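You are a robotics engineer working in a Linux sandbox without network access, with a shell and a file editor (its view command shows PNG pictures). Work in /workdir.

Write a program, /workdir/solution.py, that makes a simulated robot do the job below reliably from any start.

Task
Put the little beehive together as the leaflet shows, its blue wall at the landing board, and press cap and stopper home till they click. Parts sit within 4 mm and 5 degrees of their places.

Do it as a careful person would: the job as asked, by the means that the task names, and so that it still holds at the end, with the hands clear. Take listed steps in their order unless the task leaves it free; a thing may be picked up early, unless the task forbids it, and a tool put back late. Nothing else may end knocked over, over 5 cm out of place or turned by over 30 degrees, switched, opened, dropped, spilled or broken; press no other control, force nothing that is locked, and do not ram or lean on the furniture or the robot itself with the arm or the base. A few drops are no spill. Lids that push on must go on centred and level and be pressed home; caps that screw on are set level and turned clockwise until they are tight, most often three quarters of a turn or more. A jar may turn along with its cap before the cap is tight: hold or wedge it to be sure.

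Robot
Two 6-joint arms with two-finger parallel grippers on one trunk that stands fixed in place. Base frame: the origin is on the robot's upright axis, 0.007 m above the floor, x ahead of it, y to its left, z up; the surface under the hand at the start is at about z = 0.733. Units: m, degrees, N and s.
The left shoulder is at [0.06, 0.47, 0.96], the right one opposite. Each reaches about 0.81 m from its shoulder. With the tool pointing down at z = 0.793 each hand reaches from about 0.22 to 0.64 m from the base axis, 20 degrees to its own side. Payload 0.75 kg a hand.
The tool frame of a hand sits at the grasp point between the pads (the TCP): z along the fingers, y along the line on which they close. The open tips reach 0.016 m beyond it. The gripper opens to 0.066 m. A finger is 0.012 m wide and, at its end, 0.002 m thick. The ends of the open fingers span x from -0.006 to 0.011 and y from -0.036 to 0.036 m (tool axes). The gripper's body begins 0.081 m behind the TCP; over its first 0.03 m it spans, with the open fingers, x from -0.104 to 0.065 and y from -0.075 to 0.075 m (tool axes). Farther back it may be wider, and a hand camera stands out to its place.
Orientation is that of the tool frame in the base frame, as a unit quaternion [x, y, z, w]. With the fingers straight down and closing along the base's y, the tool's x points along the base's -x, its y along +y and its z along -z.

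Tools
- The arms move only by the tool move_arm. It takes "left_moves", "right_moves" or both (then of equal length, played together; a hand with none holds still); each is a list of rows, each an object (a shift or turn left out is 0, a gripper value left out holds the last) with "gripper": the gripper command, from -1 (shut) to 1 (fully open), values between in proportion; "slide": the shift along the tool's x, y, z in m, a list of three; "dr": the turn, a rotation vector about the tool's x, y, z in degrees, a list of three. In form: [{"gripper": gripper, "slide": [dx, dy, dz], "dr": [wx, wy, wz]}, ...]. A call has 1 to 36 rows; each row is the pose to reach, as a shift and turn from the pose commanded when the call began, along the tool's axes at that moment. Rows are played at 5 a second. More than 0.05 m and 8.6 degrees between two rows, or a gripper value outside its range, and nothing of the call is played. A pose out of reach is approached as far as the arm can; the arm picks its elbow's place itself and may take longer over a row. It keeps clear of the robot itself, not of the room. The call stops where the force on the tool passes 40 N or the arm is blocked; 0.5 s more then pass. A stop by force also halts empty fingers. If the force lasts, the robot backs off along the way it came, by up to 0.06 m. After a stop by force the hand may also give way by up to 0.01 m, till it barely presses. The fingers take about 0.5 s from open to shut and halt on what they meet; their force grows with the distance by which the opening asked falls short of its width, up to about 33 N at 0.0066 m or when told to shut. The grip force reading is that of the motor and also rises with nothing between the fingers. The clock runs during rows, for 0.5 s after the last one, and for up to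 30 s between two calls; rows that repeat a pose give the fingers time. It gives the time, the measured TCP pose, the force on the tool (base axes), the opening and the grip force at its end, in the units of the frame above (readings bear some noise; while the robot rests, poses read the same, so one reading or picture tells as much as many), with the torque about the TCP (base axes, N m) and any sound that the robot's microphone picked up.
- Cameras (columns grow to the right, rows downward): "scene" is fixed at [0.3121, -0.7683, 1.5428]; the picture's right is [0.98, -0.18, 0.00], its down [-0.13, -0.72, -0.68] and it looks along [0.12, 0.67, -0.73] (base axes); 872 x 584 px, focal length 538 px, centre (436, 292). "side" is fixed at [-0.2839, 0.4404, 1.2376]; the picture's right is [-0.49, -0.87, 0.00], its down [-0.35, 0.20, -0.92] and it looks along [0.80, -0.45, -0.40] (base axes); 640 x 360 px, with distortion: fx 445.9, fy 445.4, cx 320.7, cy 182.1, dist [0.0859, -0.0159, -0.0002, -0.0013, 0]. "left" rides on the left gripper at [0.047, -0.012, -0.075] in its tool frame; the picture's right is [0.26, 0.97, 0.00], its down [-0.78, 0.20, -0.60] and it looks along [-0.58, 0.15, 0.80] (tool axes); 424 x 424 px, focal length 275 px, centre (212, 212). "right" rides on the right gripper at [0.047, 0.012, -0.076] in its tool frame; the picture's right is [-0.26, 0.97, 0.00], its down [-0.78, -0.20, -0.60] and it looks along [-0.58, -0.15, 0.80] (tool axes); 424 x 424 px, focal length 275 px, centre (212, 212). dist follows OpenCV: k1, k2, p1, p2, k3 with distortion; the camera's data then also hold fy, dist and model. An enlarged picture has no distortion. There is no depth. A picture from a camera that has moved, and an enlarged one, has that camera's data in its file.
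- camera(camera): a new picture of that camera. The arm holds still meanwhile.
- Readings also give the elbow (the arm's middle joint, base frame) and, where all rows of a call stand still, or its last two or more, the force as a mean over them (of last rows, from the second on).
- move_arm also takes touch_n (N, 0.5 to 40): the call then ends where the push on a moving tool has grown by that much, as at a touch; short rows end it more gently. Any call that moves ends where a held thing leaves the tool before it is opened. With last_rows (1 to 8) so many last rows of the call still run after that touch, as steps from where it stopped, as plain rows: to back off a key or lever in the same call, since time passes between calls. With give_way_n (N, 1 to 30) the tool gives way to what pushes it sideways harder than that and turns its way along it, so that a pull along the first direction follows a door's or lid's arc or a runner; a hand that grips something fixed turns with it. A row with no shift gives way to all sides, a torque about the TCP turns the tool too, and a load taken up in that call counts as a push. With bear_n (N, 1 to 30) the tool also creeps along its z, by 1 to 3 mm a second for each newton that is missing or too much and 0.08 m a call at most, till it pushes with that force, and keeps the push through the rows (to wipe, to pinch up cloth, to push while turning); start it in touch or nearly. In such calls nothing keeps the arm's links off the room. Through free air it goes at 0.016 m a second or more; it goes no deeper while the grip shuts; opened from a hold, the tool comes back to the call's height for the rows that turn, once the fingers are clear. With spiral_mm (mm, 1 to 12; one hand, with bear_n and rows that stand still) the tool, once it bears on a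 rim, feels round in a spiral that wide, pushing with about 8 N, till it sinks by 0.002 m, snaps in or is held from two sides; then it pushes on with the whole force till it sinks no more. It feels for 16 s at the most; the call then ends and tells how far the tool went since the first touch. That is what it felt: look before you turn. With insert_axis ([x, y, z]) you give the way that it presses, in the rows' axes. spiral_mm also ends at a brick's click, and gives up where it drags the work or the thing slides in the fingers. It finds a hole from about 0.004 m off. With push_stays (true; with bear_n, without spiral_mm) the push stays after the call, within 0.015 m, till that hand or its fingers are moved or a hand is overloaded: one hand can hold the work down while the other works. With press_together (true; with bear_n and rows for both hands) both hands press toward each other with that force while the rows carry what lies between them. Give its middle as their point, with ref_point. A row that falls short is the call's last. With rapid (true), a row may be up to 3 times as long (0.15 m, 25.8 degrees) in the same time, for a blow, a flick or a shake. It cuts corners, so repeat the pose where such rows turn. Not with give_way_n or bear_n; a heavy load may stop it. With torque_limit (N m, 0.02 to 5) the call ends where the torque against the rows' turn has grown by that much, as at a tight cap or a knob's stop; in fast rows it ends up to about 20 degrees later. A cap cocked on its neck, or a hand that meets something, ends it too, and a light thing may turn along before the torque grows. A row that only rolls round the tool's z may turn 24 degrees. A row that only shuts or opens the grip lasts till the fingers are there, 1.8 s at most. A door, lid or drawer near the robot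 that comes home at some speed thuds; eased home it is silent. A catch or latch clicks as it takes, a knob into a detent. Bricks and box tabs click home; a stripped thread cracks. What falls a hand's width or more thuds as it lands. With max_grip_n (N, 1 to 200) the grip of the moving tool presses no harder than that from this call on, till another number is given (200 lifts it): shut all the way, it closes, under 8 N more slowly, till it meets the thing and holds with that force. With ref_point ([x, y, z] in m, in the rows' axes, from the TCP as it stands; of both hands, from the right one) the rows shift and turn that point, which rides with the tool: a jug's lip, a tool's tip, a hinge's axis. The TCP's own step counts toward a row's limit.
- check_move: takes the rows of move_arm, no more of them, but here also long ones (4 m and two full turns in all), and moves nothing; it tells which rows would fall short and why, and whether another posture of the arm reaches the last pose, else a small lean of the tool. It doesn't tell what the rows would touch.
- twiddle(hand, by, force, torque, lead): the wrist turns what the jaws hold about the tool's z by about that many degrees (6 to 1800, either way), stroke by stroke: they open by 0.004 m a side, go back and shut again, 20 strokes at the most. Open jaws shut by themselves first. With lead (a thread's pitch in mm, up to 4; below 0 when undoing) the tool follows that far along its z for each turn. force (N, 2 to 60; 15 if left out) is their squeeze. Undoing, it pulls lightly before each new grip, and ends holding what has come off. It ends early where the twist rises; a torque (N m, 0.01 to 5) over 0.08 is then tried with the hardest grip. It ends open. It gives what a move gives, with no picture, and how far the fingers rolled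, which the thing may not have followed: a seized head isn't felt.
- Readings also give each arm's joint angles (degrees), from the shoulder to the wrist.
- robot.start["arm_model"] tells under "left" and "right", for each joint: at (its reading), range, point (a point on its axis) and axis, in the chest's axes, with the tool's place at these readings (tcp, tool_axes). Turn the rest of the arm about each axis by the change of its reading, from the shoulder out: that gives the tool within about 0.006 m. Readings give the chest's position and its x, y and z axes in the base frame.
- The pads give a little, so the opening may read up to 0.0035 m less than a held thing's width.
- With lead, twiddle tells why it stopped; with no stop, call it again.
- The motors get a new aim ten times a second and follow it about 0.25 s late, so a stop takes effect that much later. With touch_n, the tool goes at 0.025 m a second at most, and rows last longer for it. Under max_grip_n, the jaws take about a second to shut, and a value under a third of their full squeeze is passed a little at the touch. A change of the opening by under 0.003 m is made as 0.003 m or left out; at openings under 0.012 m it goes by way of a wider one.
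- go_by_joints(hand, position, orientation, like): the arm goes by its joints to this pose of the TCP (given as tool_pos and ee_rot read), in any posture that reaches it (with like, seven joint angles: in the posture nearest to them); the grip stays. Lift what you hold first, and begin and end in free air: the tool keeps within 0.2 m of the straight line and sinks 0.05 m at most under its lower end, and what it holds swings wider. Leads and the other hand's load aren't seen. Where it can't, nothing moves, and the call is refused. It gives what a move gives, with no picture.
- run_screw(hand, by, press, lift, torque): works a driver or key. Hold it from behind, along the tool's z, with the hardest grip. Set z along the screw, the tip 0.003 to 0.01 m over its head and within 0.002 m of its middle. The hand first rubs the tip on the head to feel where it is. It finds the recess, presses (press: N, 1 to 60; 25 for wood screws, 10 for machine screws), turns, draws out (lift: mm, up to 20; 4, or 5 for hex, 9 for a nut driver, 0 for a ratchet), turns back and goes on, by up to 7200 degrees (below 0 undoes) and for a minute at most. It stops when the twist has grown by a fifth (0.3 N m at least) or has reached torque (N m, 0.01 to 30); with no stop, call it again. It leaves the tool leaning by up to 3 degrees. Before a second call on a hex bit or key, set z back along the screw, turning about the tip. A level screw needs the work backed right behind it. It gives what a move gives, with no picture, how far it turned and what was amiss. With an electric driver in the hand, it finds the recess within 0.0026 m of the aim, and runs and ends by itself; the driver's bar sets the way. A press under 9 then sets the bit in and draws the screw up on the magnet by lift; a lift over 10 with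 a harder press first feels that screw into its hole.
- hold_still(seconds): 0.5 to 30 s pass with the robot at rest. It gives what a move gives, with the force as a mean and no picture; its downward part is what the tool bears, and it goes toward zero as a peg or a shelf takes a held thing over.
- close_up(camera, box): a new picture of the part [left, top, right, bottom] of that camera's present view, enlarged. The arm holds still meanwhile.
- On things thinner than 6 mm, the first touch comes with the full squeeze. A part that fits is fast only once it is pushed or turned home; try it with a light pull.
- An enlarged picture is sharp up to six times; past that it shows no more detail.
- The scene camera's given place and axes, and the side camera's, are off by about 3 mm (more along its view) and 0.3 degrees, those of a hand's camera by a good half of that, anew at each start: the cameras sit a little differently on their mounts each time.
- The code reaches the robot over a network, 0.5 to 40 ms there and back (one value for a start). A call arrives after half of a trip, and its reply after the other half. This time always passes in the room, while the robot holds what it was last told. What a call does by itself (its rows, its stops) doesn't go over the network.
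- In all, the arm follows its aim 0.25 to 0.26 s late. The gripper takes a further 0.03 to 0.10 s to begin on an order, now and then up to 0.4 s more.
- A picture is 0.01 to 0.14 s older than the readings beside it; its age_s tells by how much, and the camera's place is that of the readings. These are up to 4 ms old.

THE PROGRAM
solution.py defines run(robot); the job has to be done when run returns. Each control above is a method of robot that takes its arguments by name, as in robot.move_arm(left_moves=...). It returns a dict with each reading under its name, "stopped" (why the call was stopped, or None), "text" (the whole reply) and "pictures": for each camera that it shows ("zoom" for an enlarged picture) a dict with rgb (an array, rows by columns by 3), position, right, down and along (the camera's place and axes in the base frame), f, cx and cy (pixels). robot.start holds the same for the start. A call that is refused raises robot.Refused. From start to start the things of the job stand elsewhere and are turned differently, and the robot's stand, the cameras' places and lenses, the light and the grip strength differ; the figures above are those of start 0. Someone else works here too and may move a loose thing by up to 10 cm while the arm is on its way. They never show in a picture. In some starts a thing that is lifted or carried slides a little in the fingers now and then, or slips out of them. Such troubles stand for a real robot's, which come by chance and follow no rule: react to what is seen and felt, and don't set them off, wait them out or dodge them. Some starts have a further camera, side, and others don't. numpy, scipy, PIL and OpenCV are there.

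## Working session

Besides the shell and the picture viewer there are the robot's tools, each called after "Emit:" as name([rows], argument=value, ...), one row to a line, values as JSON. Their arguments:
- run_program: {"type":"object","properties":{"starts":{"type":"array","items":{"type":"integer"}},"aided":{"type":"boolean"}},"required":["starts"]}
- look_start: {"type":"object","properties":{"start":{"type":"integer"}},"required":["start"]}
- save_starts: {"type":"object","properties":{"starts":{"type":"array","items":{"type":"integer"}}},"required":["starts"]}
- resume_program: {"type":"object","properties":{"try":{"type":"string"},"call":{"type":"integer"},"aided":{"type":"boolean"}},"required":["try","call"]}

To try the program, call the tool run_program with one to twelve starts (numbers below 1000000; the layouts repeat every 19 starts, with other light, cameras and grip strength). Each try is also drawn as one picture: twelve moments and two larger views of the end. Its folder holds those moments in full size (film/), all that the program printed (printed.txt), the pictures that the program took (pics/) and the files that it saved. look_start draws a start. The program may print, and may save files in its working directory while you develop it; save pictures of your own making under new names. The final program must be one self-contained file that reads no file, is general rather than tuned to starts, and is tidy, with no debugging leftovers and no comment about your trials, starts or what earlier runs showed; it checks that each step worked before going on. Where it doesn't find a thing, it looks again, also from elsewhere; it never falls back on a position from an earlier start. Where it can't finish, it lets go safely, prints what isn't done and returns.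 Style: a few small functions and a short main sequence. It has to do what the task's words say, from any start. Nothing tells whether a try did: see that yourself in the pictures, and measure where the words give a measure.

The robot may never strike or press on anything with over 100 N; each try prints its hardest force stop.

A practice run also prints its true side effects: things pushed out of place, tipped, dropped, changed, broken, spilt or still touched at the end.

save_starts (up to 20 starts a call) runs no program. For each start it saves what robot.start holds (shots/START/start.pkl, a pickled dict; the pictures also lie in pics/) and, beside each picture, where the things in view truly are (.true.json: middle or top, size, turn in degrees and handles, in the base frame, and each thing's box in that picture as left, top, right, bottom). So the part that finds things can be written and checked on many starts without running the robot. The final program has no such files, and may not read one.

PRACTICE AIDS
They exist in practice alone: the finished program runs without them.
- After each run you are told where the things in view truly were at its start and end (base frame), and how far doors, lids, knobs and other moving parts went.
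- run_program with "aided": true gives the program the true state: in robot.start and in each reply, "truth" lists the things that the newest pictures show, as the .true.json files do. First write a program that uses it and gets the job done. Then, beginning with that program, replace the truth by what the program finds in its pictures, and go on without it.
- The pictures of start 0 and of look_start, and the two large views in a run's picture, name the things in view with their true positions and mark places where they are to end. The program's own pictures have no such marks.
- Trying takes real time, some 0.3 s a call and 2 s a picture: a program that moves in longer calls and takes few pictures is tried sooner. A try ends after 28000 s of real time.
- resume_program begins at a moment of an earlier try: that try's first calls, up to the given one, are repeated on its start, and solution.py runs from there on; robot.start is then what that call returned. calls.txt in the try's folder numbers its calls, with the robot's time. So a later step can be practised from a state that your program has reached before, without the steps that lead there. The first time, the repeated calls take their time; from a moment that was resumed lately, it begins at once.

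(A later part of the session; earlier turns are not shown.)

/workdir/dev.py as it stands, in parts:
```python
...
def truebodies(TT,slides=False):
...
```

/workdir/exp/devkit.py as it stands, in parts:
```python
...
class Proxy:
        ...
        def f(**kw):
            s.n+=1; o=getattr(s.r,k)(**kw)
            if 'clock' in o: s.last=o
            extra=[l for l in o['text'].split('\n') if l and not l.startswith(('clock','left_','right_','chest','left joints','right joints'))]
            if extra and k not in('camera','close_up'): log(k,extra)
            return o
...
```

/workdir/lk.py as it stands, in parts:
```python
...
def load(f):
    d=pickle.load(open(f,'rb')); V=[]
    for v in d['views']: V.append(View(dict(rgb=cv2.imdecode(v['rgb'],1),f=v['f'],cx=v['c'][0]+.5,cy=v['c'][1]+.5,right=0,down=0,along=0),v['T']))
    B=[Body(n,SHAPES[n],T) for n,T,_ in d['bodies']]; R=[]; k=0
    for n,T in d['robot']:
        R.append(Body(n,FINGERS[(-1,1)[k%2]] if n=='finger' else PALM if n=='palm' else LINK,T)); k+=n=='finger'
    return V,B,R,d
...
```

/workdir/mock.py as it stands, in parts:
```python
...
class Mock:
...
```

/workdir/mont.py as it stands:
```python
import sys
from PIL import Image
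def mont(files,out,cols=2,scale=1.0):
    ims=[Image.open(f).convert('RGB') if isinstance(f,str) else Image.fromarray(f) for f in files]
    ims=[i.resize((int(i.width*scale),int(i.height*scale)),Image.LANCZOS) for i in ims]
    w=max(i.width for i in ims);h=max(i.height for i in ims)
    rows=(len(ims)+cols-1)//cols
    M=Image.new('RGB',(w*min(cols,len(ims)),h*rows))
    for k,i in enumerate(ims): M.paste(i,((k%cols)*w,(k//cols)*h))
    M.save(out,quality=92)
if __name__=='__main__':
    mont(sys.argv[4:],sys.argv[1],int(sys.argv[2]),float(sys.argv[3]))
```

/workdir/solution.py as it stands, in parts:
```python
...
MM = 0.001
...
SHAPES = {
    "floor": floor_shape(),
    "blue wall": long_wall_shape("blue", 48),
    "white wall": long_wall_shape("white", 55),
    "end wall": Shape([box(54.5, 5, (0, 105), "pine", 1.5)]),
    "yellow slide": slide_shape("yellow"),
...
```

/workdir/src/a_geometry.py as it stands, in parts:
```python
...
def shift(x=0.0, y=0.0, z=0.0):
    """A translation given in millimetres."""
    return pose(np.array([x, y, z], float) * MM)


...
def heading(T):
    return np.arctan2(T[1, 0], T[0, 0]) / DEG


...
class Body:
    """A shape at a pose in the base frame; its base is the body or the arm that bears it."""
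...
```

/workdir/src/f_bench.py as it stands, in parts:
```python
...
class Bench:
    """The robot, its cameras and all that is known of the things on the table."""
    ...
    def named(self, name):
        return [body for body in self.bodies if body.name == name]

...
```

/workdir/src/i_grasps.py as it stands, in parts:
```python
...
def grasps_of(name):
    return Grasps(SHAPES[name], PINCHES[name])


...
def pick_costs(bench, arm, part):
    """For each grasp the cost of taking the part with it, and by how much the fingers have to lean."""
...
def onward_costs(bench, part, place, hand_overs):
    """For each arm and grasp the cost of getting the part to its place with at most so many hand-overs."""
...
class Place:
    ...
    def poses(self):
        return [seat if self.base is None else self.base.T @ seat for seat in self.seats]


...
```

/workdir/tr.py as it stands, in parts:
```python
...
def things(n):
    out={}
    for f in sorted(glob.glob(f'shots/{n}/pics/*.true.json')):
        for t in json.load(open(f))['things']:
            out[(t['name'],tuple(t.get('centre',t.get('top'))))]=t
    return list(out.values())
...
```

```bash
cd /workdir && cat exp/devkit.py mock.py dev.py lk.py tr.py t2.py lay.py build.py; cat exp/drag.py
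```

```text
import pickle,time,os,sys,traceback
np.set_printoptions(precision=1,suppress=True,linewidth=220)
SC=np.array([1e3]*3+[1/DEG]*3)
_T0=time.time()
def log(*a):
    with open('log.txt','a') as f: print(f'[{PX.n if PX else 0} {time.time()-_T0:.0f}]',*a,file=f)
PX=None
class Proxy:
    def __init__(s,r,n=0): s.r=r; s.start=r.start; s.Refused=r.Refused; s.n=n; s.last=r.start
    def __getattr__(s,k):
        if k.startswith('__'): raise AttributeError(k)
        def f(**kw):
            s.n+=1; o=getattr(s.r,k)(**kw)
            if 'clock' in o: s.last=o
            extra=[l for l in o['text'].split('\n') if l and not l.startswith(('clock','left_','right_','chest','left joints','right joints'))]
            if extra and k not in('camera','close_up'): log(k,extra)
            return o
        return f
NAMES={'hive floor':'floor','blue front wall':'blue wall','white back wall':'white wall','end wall':'end wall','yellow entrance slide':'yellow slide','green vent slide':'green slide','comb frame':'frame','black feeder':'feeder','sugar slab':'slab','crown board':'crown board','queen cage':'cage','hive roof':'roof'}
def from_truth(bench,TT):
    B=[]
    for t in TT:
        n=NAMES[t['name']]; S=SHAPES[n]
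        B.append(Body(n,S,pose(t['centre'])@turn('z',t['yaw'])@turn('x',-90 if t['tilt']==90 else t['tilt'])@pose(-S.middle)))
    g=lambda n:[b for b in B if b.name==n][0]
    wr=Body('wall rack',SHAPES['wall rack'],g('blue wall').T@shift(z=-6)); fr=Body('frame rack',SHAPES['frame rack'],g('slab').T@shift(z=-6))
    bench.table.T=shift(z=g('floor').T[2,3]/MM)
    for b in B:
        if 'wall' in b.name: b.base=wr
        if b.name in('frame','slab','feeder') and b.T[2,3]>bench.table.T[2,3]+0.003: b.base=fr
    bench.bodies=B+[wr,fr]
def overlay(view,bodies,others=(),k=1,spacing=4):
    im=cv2.resize(view.rgb,None,fx=k,fy=k,interpolation=cv2.INTER_CUBIC)
    px=visible_edges(view,bodies,others,spacing)[1]
    for p in (px+0.5)*k-0.5: cv2.circle(im,(int(p[0]*16),int(p[1]*16)),8,(255,0,255),-1,cv2.LINE_AA,4)
    return im
_shoot,_look=Bench.shoot,Bench.look
SHOTS=[]
def shoot_(s,*a,**k):
    v=_shoot(s,*a,**k); SHOTS.append(v); return v
def slim(v): return dict(rgb=cv2.imencode('.png',v.rgb)[1],T=v.T,f=v.f,c=v.centre)
def look_(s,owners,part,*a,**k):
    SHOTS.clear(); b4={o:o.T for o in s.arms}; P={b:b.T for b in s.bodies}; t=time.process_time()
    sup=_look(s,owners,part,*a,**k)
    log('look',part.name,'%.2f/%d'%sup[part],'moved',offset(P[part],part.T)*SC,*[f'{o.side} {offset(b4[o],o.T)*SC}' for o in s.arms if o in owners],'all %.2f'%(sum(a*n for a,n in sup.values())/max(1,sum(n for a,n in sup.values()))),'cpu %.1f'%(time.process_time()-t))
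    rb=[b for arm in s.arms for b in arm.bodies()]
    pickle.dump(dict(views=[slim(v) for v in SHOTS],bodies=[(b.name,b.T,P[b]) for b in s.bodies],part=s.bodies.index(part),robot=[(b.name,b.T) for b in rb],truth=PX.last.get('truth')),open(f'look{PX.n:04d}.pkl','wb'))
    return sup
Bench.shoot,Bench.look=shoot_,look_
_settle=Arm.settle
def settle_(s,T,*a,**k):
    n=PX.n; r=_settle(s,T,*a,**k); log('settle',s.side,PX.n-n,'calls miss %.2f'%r,offset(s.T,T)*SC); return r
Arm.settle=settle_
class _P(pickle.Pickler):
    def persistent_id(s,o):
        if isinstance(o,Proxy): return 'robot'
        if isinstance(o,Shape): return next((k for k,v in {**SHAPES,'TABLE':TABLE}.items() if v is o))
        if isinstance(o,type) and globals().get(o.__name__) is o: return 'class '+o.__name__
class _U(pickle.Unpickler):
    def persistent_load(s,k): return PX if k=='robot' else globals()[k[6:]] if k.startswith('class ') else {**SHAPES,'TABLE':TABLE}[k]
def snap(bench,tag=''):
    log('SNAP',tag,'call',PX.n,'clock',PX.last['clock']); _P(open(f'snap{PX.n:04d}.pkl','wb')).dump((PX.n,bench))
def begin(robot,resume=None):
    global PX
    PX=Proxy(robot)
    if resume:
        PX.n,bench=_U(open(resume,'rb')).load(); return bench
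    return Bench(PX)
def state(arm,tag,T=None): log(tag,arm.side,'gap %.1f'%arm.gap,'F',arm.force,'grip',PX.last[arm.side+'_grasp_force'],'' if T is None else offset(arm.T,T)*SC)
"""kinematic stand-in for the robot: python3 mock.py START [real-look]  (runs solution.py in /tmp/mock)"""
import sys,os,pickle,numpy as np
from scipy.spatial.transform import Rotation
from tr import things
class Mock:
    class Refused(Exception): pass
    def __init__(s,n,G):
        s.G=G; s.start=pickle.load(open(f'/workdir/shots/{n}/start.pkl','rb')); s.start['truth']=things(n); s.st={k:v for k,v in s.start.items() if k!='pictures'}
        s.aim={h:G['pose'](s.st[h+'_tool_pos'],Rotation.from_quat(s.st[h+'_ee_rot']).as_matrix()) for h in('left','right')}; s.width={'left':0,'right':0}
    def reply(s,**k): return {**s.st,'stopped':None,'text':'',**k}
    def move_arm(s,**k):
        G=s.G
        for h in('left','right'):
            rows=k.get(h+'_moves')
            if not rows: continue
            assert len(rows)<=36; A=P=s.aim[h]
            for r in rows:
                N=A@G['pose'](r.get('slide',(0,0,0)),Rotation.from_rotvec(r.get('dr',(0,0,0)),degrees=True).as_matrix()); d=G['apart'](P,N); assert d[0]<=50 and d[1]<=8.6,d; P=N
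                if 'gripper' in r: s.st[h+'_finger_gap']=max(0.033*(1+r['gripper']),s.width[h])
            s.aim[h]=P; s.st[h+'_tool_pos']=P[:3,3].copy(); s.st[h+'_ee_rot']=Rotation.from_matrix(P[:3,:3]).as_quat(); s.st['clock']+=0.5+0.2*len(rows)
        return s.reply(text='click' if os.environ.get('CLICK') else '')
    def hold_still(s,seconds): return s.reply()
    def camera(s,camera): return s.reply(pictures={camera:s.start['pictures'][camera]})
    def close_up(s,camera,box):
        h,w=s.start['pictures'][camera]['rgb'].shape[:2]; assert 0<=box[0]<box[2]<=w and 0<=box[1]<box[3]<=h,box
        return dict(stopped=None,text='',pictures={'zoom':s.start['pictures'][camera]})
if __name__=='__main__':
    G={'__name__':'sol'}; exec(compile(open('solution.py').read(),'solution.py','exec'),G)
    r=Mock(int(sys.argv[1]),G); d=f'/tmp/mock{sys.argv[1]}'; os.makedirs(d,exist_ok=True); os.chdir(d); os.system('rm -f *')
    if len(sys.argv)<3: G['fit']=lambda v,b,*a,**k:{x:(0.5,200) for x in b}
    G['run'](r); print(open('log.txt').read()[-3000:])
import glob,json,pickle,time,sys
for _f in sorted(glob.glob('/workdir/src/*.py')): exec(compile(open(_f).read(),_f,'exec'))
from PIL import Image
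from mont import mont
from tr import things
np.set_printoptions(precision=2,suppress=True,linewidth=200)
def loadpic(f):
    f=f.replace('.png','');p=json.load(open(f+'.json'));p['rgb']=np.array(Image.open(f+'.png').convert('RGB'));return p
def overlay(view,bodies,others=(),k=1,spacing=3):
    im=cv2.resize(view.rgb,None,fx=k,fy=k,interpolation=cv2.INTER_CUBIC)
    px=visible_edges(view,bodies,others,spacing)[1]
    for p in (px+0.5)*k-0.5: cv2.circle(im,(int(p[0]*16),int(p[1]*16)),8,(255,0,255),-1,cv2.LINE_AA,4)
    return im
def rectify(view,T,axes,level,ur,vr,s=8,grid=5,gain=1.0):
    """plane picture: axes like 'xy' (u right, v up), third coordinate = level (mm)"""
    i,j=['xyz'.index(a) for a in axes];k=3-i-j
    u=np.arange(ur[0],ur[1],1/s);v=np.arange(vr[1],vr[0],-1/s)
    P=np.zeros((len(v),len(u),3));P[...,i]=u[None];P[...,j]=v[:,None];P[...,k]=level
    px=view.project(apply(T,P*MM))[0].astype(np.float32)
    im=cv2.remap(view.rgb,px,None,cv2.INTER_CUBIC); im=np.clip(im*gain,0,255).astype(np.uint8)
    for a in range(int(np.ceil(ur[0]/grid))*grid,int(ur[1]),grid):
        x=int(round((a-ur[0])*s))
        for b in range(int(np.ceil(vr[0]/grid))*grid,int(vr[1]),grid):
            y=int(round((vr[1]-b)*s)); cv2.drawMarker(im,(x,y),(0,255,255),cv2.MARKER_CROSS,5 if a%(2*grid)==0 and b%(2*grid)==0 else 2)
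            if b%(2*grid)==0: cv2.putText(im,str(b),(0,y+4),0,0.4,(255,255,255),1)
        if a%(2*grid)==0: cv2.putText(im,str(a),(x-9,10),0,0.4,(255,255,255),1)
    return im
def truepose(t,shape):
    T=pose(t['centre'])@turn('z',t['yaw'])@pose(-shape.middle); return T
NAMES={'hive floor':'floor','blue front wall':'blue wall','white back wall':'white wall','end wall':'end wall','yellow entrance slide':'yellow slide','green vent slide':'green slide','comb frame':'frame','black feeder':'feeder','sugar slab':'slab','crown board':'crown board','queen cage':'cage','hive roof':'roof'}
SC=np.array([1e3]*3+[1/DEG]*3)
def truebodies(TT,slides=False):
    B=[]
    for t in TT:
        n=NAMES[t['name']]
        if 'slide' in n:
            if slides: B.append(Body(n,SHAPES[n],pose(t['centre'])@turn('z',t['yaw'])@turn('x',-90 if t['tilt']==90 else t['tilt'])@pose(-SHAPES[n].middle)))
            continue
        B.append(Body(n,SHAPES[n],truepose(t,SHAPES[n])))
        if n=='blue wall': B.append(Body('wall rack',SHAPES['wall rack'],B[-1].T@shift(z=-6)))
        if n=='slab': B.append(Body('frame rack',SHAPES['frame rack'],B[-1].T@shift(z=-6)))
    return B
"""python3 lk.py RUNDIR [call numbers...] : overlays of looks"""
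from dev import *
import os
def load(f):
    d=pickle.load(open(f,'rb')); V=[]
    for v in d['views']: V.append(View(dict(rgb=cv2.imdecode(v['rgb'],1),f=v['f'],cx=v['c'][0]+.5,cy=v['c'][1]+.5,right=0,down=0,along=0),v['T']))
    B=[Body(n,SHAPES[n],T) for n,T,_ in d['bodies']]; R=[]; k=0
    for n,T in d['robot']:
        R.append(Body(n,FINGERS[(-1,1)[k%2]] if n=='finger' else PALM if n=='palm' else LINK,T)); k+=n=='finger'
    return V,B,R,d
if __name__=='__main__':
    ims=[]
    for a in sys.argv[2:]:
        n,_,which=a.partition(':')
        V,B,R,d=load(f'{glob.glob("runs/"+sys.argv[1])[0]}/look{int(n):04d}.pkl')
        for k,v in enumerate(V):
            if which and str(k) not in which: continue
            im=overlay(v,B,R,spacing=4)
            if im.shape[1]>500: im=cv2.resize(im[:,144:728],(424,424),interpolation=cv2.INTER_AREA)
            ims.append(im)
    if os.path.exists('v/a.jpg'): os.remove('v/a.jpg')
    mont(ims,'v/a.jpg',3 if len(ims)>4 else 2,float(os.environ.get('K',1)))
import json,glob,sys
def things(n):
    out={}
    for f in sorted(glob.glob(f'shots/{n}/pics/*.true.json')):
        for t in json.load(open(f))['things']:
            out[(t['name'],tuple(t.get('centre',t.get('top'))))]=t
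    return list(out.values())
if __name__=='__main__':
    import collections
    D=collections.defaultdict(list)
    for n in range(19):
        for t in things(n): D[t['name']].append((n,t))
    for k,v in D.items():
        print(k,v[0][1]['size'], [x for x in v[0][1] if x not in('name','centre','size','yaw','tilt','foot_top_z','box')])
        if k in('comb frame','end wall','white back wall'): continue
        print('  '+' | '.join(f"{n}:{t['centre'][0]:.2f},{t['centre'][1]:.2f},{t['centre'][2]:.3f} {t['yaw']:.0f}"+(f" t{t['tilt']}" if t['tilt'] else '') for n,t in v))
from dev import *
from mock import Mock
out={}
for n in map(int,sys.argv[1:]):
    r=Mock(n,globals()); bench=Bench(r); TB=truebodies(things(n),True); v=bench.lens; v.robot=[b for a in bench.arms for b in a.bodies()]
    def closer(P):
        px=v.project(P)[0]; c=px.mean(0); k=np.clip(400/np.ptp(px,axis=0).max(),1,2.5)
        im=cv2.warpAffine(v.rgb,np.array([[k,0,250-k*c[0]],[0,k,250-k*c[1]]]),(500,500),flags=cv2.INTER_CUBIC); cc=250+k*(v.centre-c)+.5
        return View(dict(rgb=im,f=v.f*k,cx=cc[0],cy=cc[1],right=0,down=0,along=0),v.T)
    t=time.time(); o=[]
    for name in ('floor','roof','crown board','wall rack','frame rack','holder','yellow slide','green slide','cage','stopper','cap'):
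        g=[Body(name,SHAPES[name],np.eye(4))]; g+=[Body(k,SHAPES[k],T,g[0]) for k,T in STOCK.get(name,[])]
        att=[pose(-g[0].shape.middle*[1,1,0])] if 'slide' not in name else lying(g[0].shape)[:2]+[shift(z=19)@turn('x',53)@pose(-g[0].shape.middle)]
        m=find(bench,v,g,att,closer)
        if m>0.1: bench.bodies+=g
        if name=='floor' and m>0.1: bench.table.T=shift(z=g[0].T[2,3]/MM)
        tb=[b for b in TB if b.name==name]
        o.append(f'{name[:5]} {m:.2f}'+(' %.0f/%.0f'%(np.linalg.norm(tb[0].middle-g[0].middle)/MM,apart(tb[0].T,g[0].T)[1]*(name!='cage')) if tb and m>0.1 else ''))
    print(n,'%.0fs'%(time.time()-t),' | '.join(o))
"""offline layouts: truth + detected holder/cap/stopper -> v/lay.pkl"""
from dev import *
from mock import Mock
out={}
for n in range(19):
    r=Mock(n,globals()); bench=Bench(r); bench.bodies=truebodies(things(n),True); rb=[b for a in bench.arms for b in a.bodies()]
    bench.table.T=shift(z=bench.named('floor')[0].T[2,3]/MM); V=[]
    for cam in ('scene','left','right'):
        v=View(r.start['pictures'][cam]); v.robot=rb; V.append(v)
        fit([v],bench.bodies,[Play([v],spread(5,0.4 if cam=='scene' else 3))],rb,(50,20,8,5))
    out[n]={}
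    for name in ('holder','stopper','cap'):
        best=(0,None)
        for v in V:
            def closer(P):
                px=v.project(P)[0]; c=px.mean(0); k=np.clip(400/np.ptp(px,axis=0).max(),1,2.5)
                im=cv2.warpAffine(v.rgb,np.array([[k,0,250-k*c[0]],[0,k,250-k*c[1]]]),(500,500),flags=cv2.INTER_CUBIC); cc=250+k*(v.centre-c)+.5
                return View(dict(rgb=im,f=v.f*k,cx=cc[0],cy=cc[1],right=0,down=0,along=0),v.T)
            g=[Body(name,SHAPES[name],np.eye(4))]; m=find(bench,v,g,[np.eye(4)],closer)
            if m>max(0.1,best[0]): best=(m,g[0].T)
        if best[0]: out[n][name]=best[1]; bench.bodies.append(Body(name,SHAPES[name],best[1]))
    print(n,*[f'{k} {T[:2,3]} {heading(T):.0f}' for k,T in out[n].items()])
pickle.dump(out,open('v/lay.pkl','wb'))
import glob,sys
def source(extra=None,main=True):
    fs=[f for f in sorted(glob.glob('/workdir/src/*.py'))]
    return '\n\n'.join(open(f).read().rstrip('\n')+'\n' for f in fs+(extra or []))
if __name__=='__main__':
    open('/workdir/solution.py','w').write(source(sys.argv[1:]))
def run(robot):
    bench=begin(robot); from_truth(bench,robot.start['truth']); L,R=bench.arms
    def tr(tag,arm,T,name,frame):
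        PX.camera(camera='scene'); t=[t for t in PX.last['truth'] if name in t['name']]
        state(arm,tag,T)
        if t:
            t=t[0]; P=pose(t['centre'])@turn('z',t['yaw'])@pose(-SHAPES[NAMES[t['name']]].middle); D=inv(frame)@P; H=inv(frame)@arm.T
            log('   obj',D[:3,3]*1e3,'%.0f'%heading(D),'tilt',t['tilt'],'hand',apply(H,PINCH*MM)*1e3)
    park(bench,R)
    rack=bench.named('wall rack')[0]; W=min(bench.named('end wall'),key=lambda b:b.T[0,3])
    G=shift(-35,0,75)@turn('x',6)@turn('y',170)@shift(*-PINCH)
    travel(bench,L,W.T@G@shift(z=-55),40); bench.look([L],W); L.glide(W.T@G); L.settle(W.T@G,[PINCH*MM],(2,2,2)); L.grip(0); T=L.T; F=rack.T.copy()
    def mv(T,F,d,a): return motion(np.r_[F[:3,:3]@d*MM,0,0,a*DEG],apply(T,PINCH*MM))@T
    for d,a in (((0,-25,0),0),((-50,0,0),0),((-50,0,0),0),((0,0,0),-20),((-50,0,0),-15),((-50,0,0),-15),((-50,-20,0),0),((0,0,0),25),((60,0,0),0)):
        T=mv(T,F,np.array(d),a); L.glide(T,8,free=False); tr(f'{d} {a}',L,T,'blue',F)
    L.grip(40); L.glide(shift(z=80)@L.T)
    fl=bench.named('floor')[0]; F=fl.T.copy()
    G=shift(-101,-63,118)@turn('z',90)@turn('y',180)@shift(*-PINCH)
    travel(bench,R,fl.T@G@shift(z=-60)); bench.look([R],fl); R.glide(fl.T@G); R.settle(fl.T@G,[PINCH*MM],(2,2,2)); R.grip(0); T=R.T
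    for d,a in (((-40,-25,0),0),((-25,40,0),0),((25,-40,0),0),((25,-40,0),0),((0,0,0),-20),((0,0,0),-20),((-25,40,0),-15)):
        T=mv(T,F,np.array(d),a); R.glide(T,8,free=False); tr(f'{d} {a}',R,T,'floor',F)
    R.glide(shift(z=60)@T,8,free=False); tr('lift',R,shift(z=60)@T,'floor',F); R.glide(T,8,free=False)
    R.grip(66); R.glide(shift(z=80)@R.T)
```

View /workdir/start0/pics/000_scene.png

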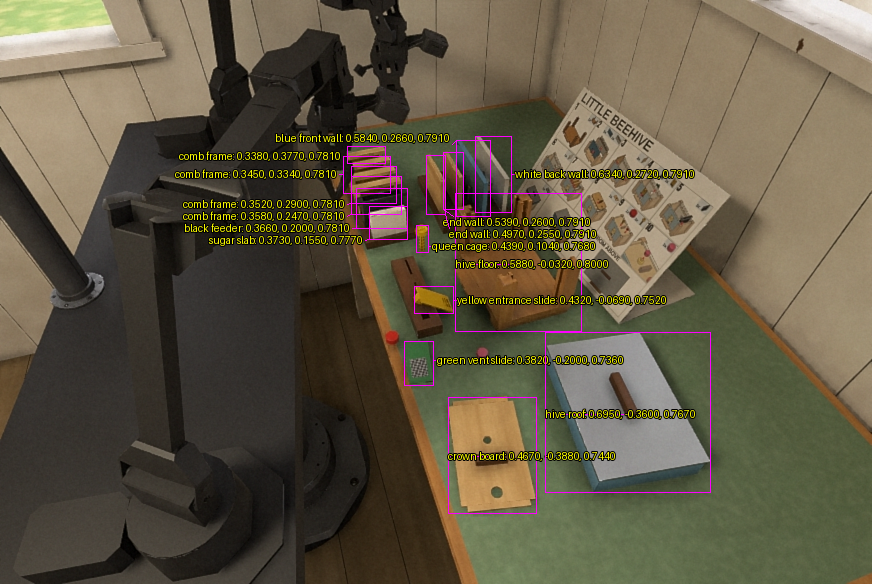

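```bash
cd /workdir && cat > lb.py <<'EOF'
"""offline bench of a layout"""
from dev import *
from mock import Mock
LAY=pickle.load(open('/workdir/v/lay.pkl','rb'))
def bench_of(n):
    r=Mock(n,globals()); bench=Bench(r); B=truebodies(things(n),True); bench.bodies=B
    bench.table.T=shift(z=bench.named('floor')[0].T[2,3]/MM)
    for k,T in LAY[n].items(): B.append(Body(k,SHAPES[k],T))
    for b in B:
        if 'wall' in b.name and b.name!='wall rack': b.base=bench.named('wall rack')[0]
        if b.name in('frame','slab','feeder') and b.T[2,3]>bench.table.T[2,3]+0.003 and bench.named('frame rack'): b.base=bench.named('frame rack')[0]
    return bench
EOF
cat > t3.py <<'EOF'
from lb import *
for name in PINCHES:
    t=time.time(); g=grasps_of(name); t1=time.time()-t
    p=g.pairs; print(name,len(g.T),'%.1f %.1f'%(t1,time.time()-t),np.isfinite(p).mean().round(2))
for n in map(int,sys.argv[1:]):
    bench=bench_of(n); fl=bench.named('floor')[0]; o=[]; t=time.time()
    for place in LEAFLET:
        place.base=fl
        c=[b for b in bench.named(place.name) if b.base is not fl]
        if not c: o.append(place.name+' none'); continue
        part=max(c,key=lambda b:b.T[0,3]); g=grasps_of(part.name)
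        pk={a:pick_costs(bench,a,part) for a in bench.arms}
        res=[]
        for h in (0,1,2):
            on=onward_costs(bench,part,place,h)
            res.append(min((float((pk[a][0]+on[a]).min()),a.side[0]) for a in bench.arms))
        on=onward_costs(bench,part,place,0)
        o.append(f"{place.name[:6]} pk {pk[bench.arms[0]][0].min():.0f}/{pk[bench.arms[1]][0].min():.0f} pl {on[bench.arms[0]].min():.0f}/{on[bench.arms[1]].min():.0f} "+' '.join(f'{c:.0f}{s}' for c,s in res))
        part.T=place.poses()[0]; part.base=fl
    print(n,'%.0fs'%(time.time()-t),'\n   '+'\n   '.join(o))
EOF
python3 t3.py 2 9
```

```text
floor 218 0.0 0.4 0.7
blue wall 154 0.0 0.3 0.64
white wall 154 0.0 0.2 0.64
end wall 268 0.0 0.6 0.52
yellow slide 378 0.0 1.1 0.37
green slide 378 0.0 1.1 0.37
feeder 302 0.0 0.8 0.49
slab 390 0.0 1.2 0.4
frame 314 0.0 0.9 0.49
crown board 138 0.0 0.1 0.6
cage 76 0.0 0.0 0.23
stopper 52 0.0 0.0 0.04
cap 52 0.0 0.0 0.05
roof 74 0.0 0.0 0.08
2 8s 
   white  pk inf/inf pl inf/0 infl infl infl
   blue w pk 7/7 pl inf/0 infl 14l 14r
   end wa pk 2/2 pl inf/0 6r 5l 5l
   end wa pk 0/0 pl inf/0 2r 2r 2r
   yellow pk inf/0 pl inf/4 infl infl 11r
   green  pk inf/0 pl inf/0 infl infl 6r
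   feeder pk 0/0 pl inf/2 3r 3r 3r
   slab pk 0/0 pl inf/2 2r 2r 2r
   frame pk 0/inf pl inf/1 infl 5l 5l
   frame pk 0/inf pl inf/1 infl 4l 4l
   frame pk 0/2 pl inf/0 10r 4l 4l
   frame pk 0/0 pl inf/0 2r 2r 2r
   crown  pk inf/0 pl inf/1 1r 1r 1r
   cage pk 3/0 pl inf/1 1r 1r 1r
   stopper none
   cap pk inf/1 pl inf/0 2r 2r 2r
   roof pk inf/0 pl inf/0 0r 0r 0r
9 8s 
   white  pk inf/7 pl inf/1 infl infl 14r
   blue w pk 14/2 pl inf/0 6r 6r 6r
   end wa pk 5/2 pl inf/2 4r 4r 4r
   end wa pk 1/1 pl inf/0 3r 3r 3r
   yellow pk inf/2 pl inf/0 infl infl 8r
   green  pk inf/0 pl inf/inf infl infl infl
   feeder pk 0/inf pl inf/2 infl 6l 6l
   slab pk 0/0 pl inf/2 2r 2r 2r
   frame pk 0/inf pl inf/3 infl 7l 7l
   frame pk 0/inf pl inf/1 infl 5l 5l
   frame pk 0/inf pl inf/0 infl 4l 4l
   frame pk 0/1 pl inf/0 3r 3r 3r
   crown  pk inf/0 pl inf/1 2r 2r 2r
   cage pk 0/0 pl inf/1 1r 1r 1r
   stoppe pk inf/0 pl inf/1 1r 1r 1r
   cap none
   roof pk inf/0 pl inf/0 0r 0r 0r
```

```bash
cd /workdir
python3 - <<'EOF'
from lb import *
for n in range(19):
    b=bench_of(n); f=b.named('floor')[0]; r=b.named('wall rack')[0]; w=b.named('white wall')[0]; L,R=b.arms
    d=lambda a,x:np.linalg.norm((x.T[:3,3]-a.shoulder)[:2])
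    fr=b.named('frame rack')
    print(n,'z %.3f'%f.T[2,3],'floor',f.T[:2,3],'%.0f'%heading(f),'d %.2f/%.2f'%(d(L,f),d(R,f)),'white',w.T[:2,3],'%.0f'%heading(w),'d %.2f/%.2f'%(d(L,w),d(R,w)),'cam',b.lens.T[:3,3],'side' in b.robot.start['pictures'], R.shoulder)
EOF
rm -f v/a.jpg; python3 mont.py v/a.jpg 2 0.8 shots/9/pics/000_scene.png shots/2/pics/000_scene.png shots/11/pics/000_scene.png shots/15/pics/000_scene.png
```

```text
Traceback (most recent call last):
  File "<stdin>", line 6, in <module>
  File "/workdir/src/a_geometry.py", line 91, in heading
    return np.arctan2(T[1, 0], T[0, 0]) / DEG
                      ~^^^^^^
TypeError: 'Body' object is not subscriptable
```

View /workdir/v/a.jpg

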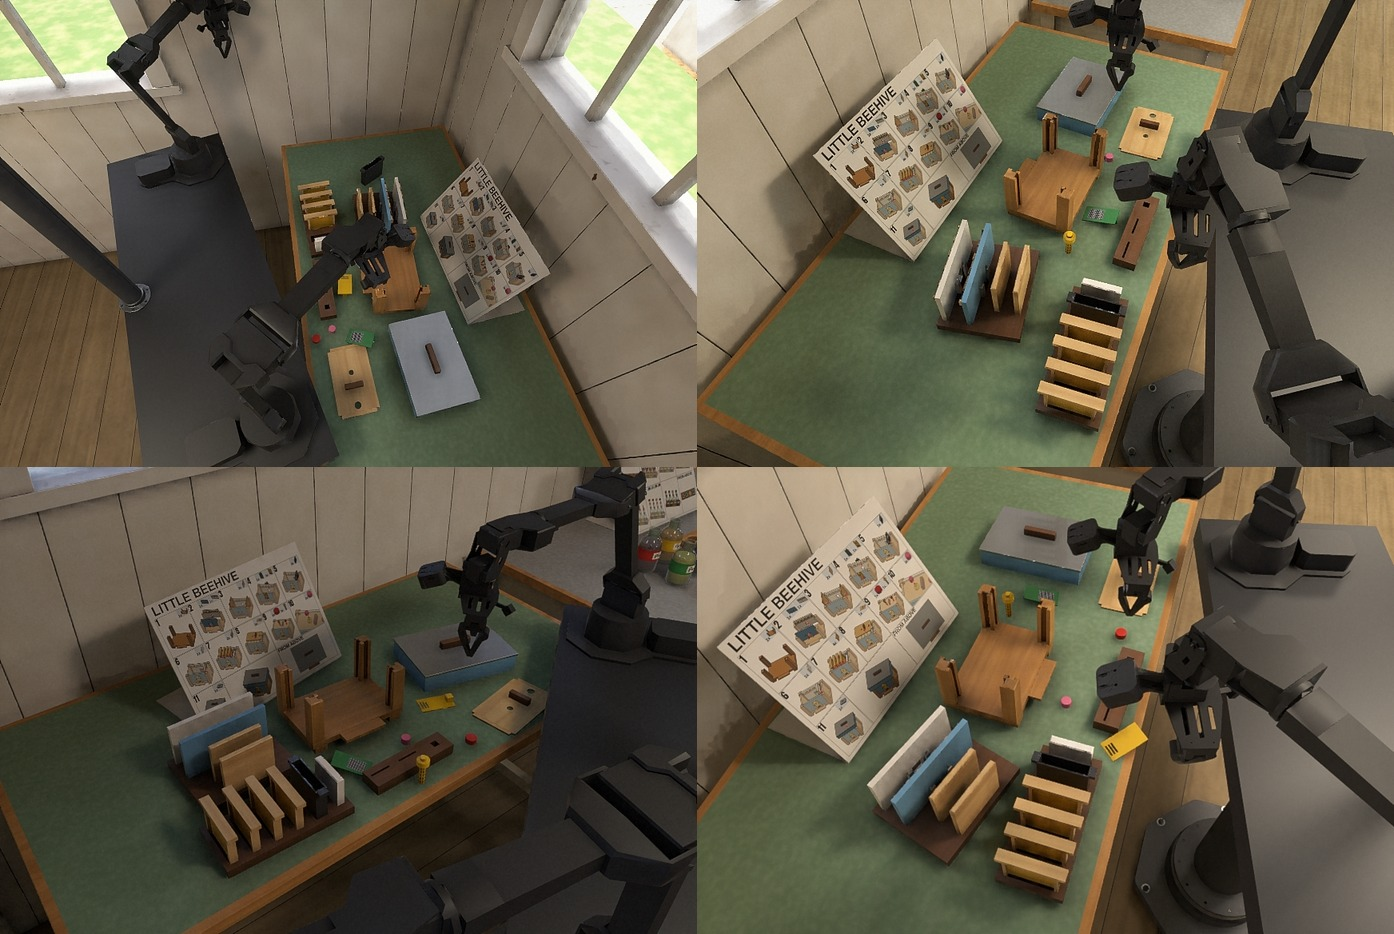

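```bash
cd /workdir && python3 - <<'EOF'
from lb import *
for n in range(19):
    b=bench_of(n); f=b.named('floor')[0]; r=b.named('wall rack')[0]; w=b.named('white wall')[0]; L,R=b.arms
    d=lambda a,x:np.linalg.norm((x.T[:3,3]-a.shoulder)[:2])
    print(n,'z %.3f'%f.T[2,3],'floor',f.T[:2,3],'%.0f'%heading(f.T),'d %.2f/%.2f'%(d(L,f),d(R,f)),'white',w.T[:2,3],'%.0f'%heading(w.T),'d %.2f/%.2f'%(d(L,w),d(R,w)),'cam',b.lens.T[:3,3],'side' in b.robot.start['pictures'], R.shoulder)
EOF
```

```text
0 z 0.733 floor [ 0.6  -0.03] -81 d 0.74/0.70 white [0.63 0.27] -83 d 0.61/0.94 cam [ 0.31 -0.77  1.54] True [ 0.06 -0.47  0.96]
1 z 0.748 floor [0.61 0.24] -86 d 0.60/0.90 white [0.62 0.53] -70 d 0.56/1.14 cam [0.68 0.95 1.42] True [ 0.06 -0.47  0.96]
2 z 0.740 floor [ 0.53 -0.32] 78 d 0.92/0.50 white [ 0.68 -0.02] -88 d 0.79/0.77 cam [0.39 0.44 1.62] True [ 0.06 -0.47  0.96]
3 z 0.744 floor [ 0.58 -0.09] -106 d 0.76/0.64 white [0.7  0.18] -95 d 0.71/0.91 cam [ 0.52 -0.72  1.62] True [ 0.06 -0.47  0.96]
4 z 0.733 floor [ 0.52 -0.07] -86 d 0.71/0.61 white [0.6  0.22] -78 d 0.60/0.88 cam [ 0.21 -0.9   1.41] True [ 0.06 -0.47  0.96]
5 z 0.739 floor [ 0.62 -0.16] -77 d 0.84/0.64 white [0.71 0.09] -118 d 0.75/0.86 cam [ 0.41 -0.86  1.65] True [ 0.06 -0.47  0.96]
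6 z 0.742 floor [ 0.58 -0.16] -14 d 0.82/0.61 white [0.69 0.07] -121 d 0.75/0.83 cam [0.24 0.63 1.99] True [ 0.06 -0.47  0.96]
7 z 0.738 floor [ 0.62 -0.08] -87 d 0.79/0.68 white [0.65 0.18] -82 d 0.66/0.88 cam [ 0.1  -1.12  1.7 ] True [ 0.06 -0.47  0.96]
8 z 0.737 floor [ 0.64 -0.11] -95 d 0.82/0.69 white [0.71 0.18] -93 d 0.71/0.92 cam [ 0.35 -0.9   1.45] True [ 0.06 -0.47  0.96]
9 z 0.738 floor [ 0.53 -0.22] -109 d 0.83/0.54 white [0.67 0.01] -109 d 0.76/0.77 cam [ 0.18 -0.67  1.84] True [ 0.06 -0.47  0.96]
10 z 0.745 floor [ 0.57 -0.2 ] 81 d 0.84/0.57 white [0.68 0.09] -100 d 0.73/0.84 cam [0.31 0.39 1.71] True [ 0.06 -0.47  0.96]
11 z 0.740 floor [ 0.6 -0.1] -127 d 0.79/0.66 white [0.81 0.09] -123 d 0.84/0.94 cam [0.22 0.93 1.66] True [ 0.06 -0.47  0.96]
12 z 0.737 floor [ 0.59 -0.12] -85 d 0.80/0.64 white [0.68 0.19] -74 d 0.68/0.91 cam [0.68 0.55 1.58] True [ 0.06 -0.47  0.96]
13 z 0.738 floor [ 0.59 -0.05] 110 d 0.75/0.68 white [0.61 0.24] -84 d 0.60/0.90 cam [ 0.31 -0.8   1.58] True [ 0.06 -0.47  0.96]
14 z 0.743 floor [ 0.69 -0.16] 179 d 0.89/0.70 white [0.78 0.14] -89 d 0.79/0.94 cam [ 0.27 -0.91  1.5 ] True [ 0.06 -0.47  0.96]
15 z 0.747 floor [ 0.61 -0.17] -105 d 0.84/0.63 white [0.74 0.07] -120 d 0.78/0.87 cam [0.48 0.51 1.64] True [ 0.06 -0.47  0.96]
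16 z 0.738 floor [ 0.66 -0.14] -78 d 0.85/0.68 white [0.69 0.17] -86 d 0.70/0.90 cam [-0.08  0.51  1.93] True [ 0.06 -0.47  0.96]
17 z 0.749 floor [ 0.56 -0.06] 96 d 0.73/0.64 white [0.63 0.23] -106 d 0.62/0.90 cam [ 0.25 -0.84  1.45] True [ 0.06 -0.47  0.96]
18 z 0.746 floor [ 0.63 -0.06] -80 d 0.78/0.70 white [0.67 0.28] -70 d 0.64/0.97 cam [ 0.1  -0.85  1.49] True [ 0.06 -0.47  0.96]
```

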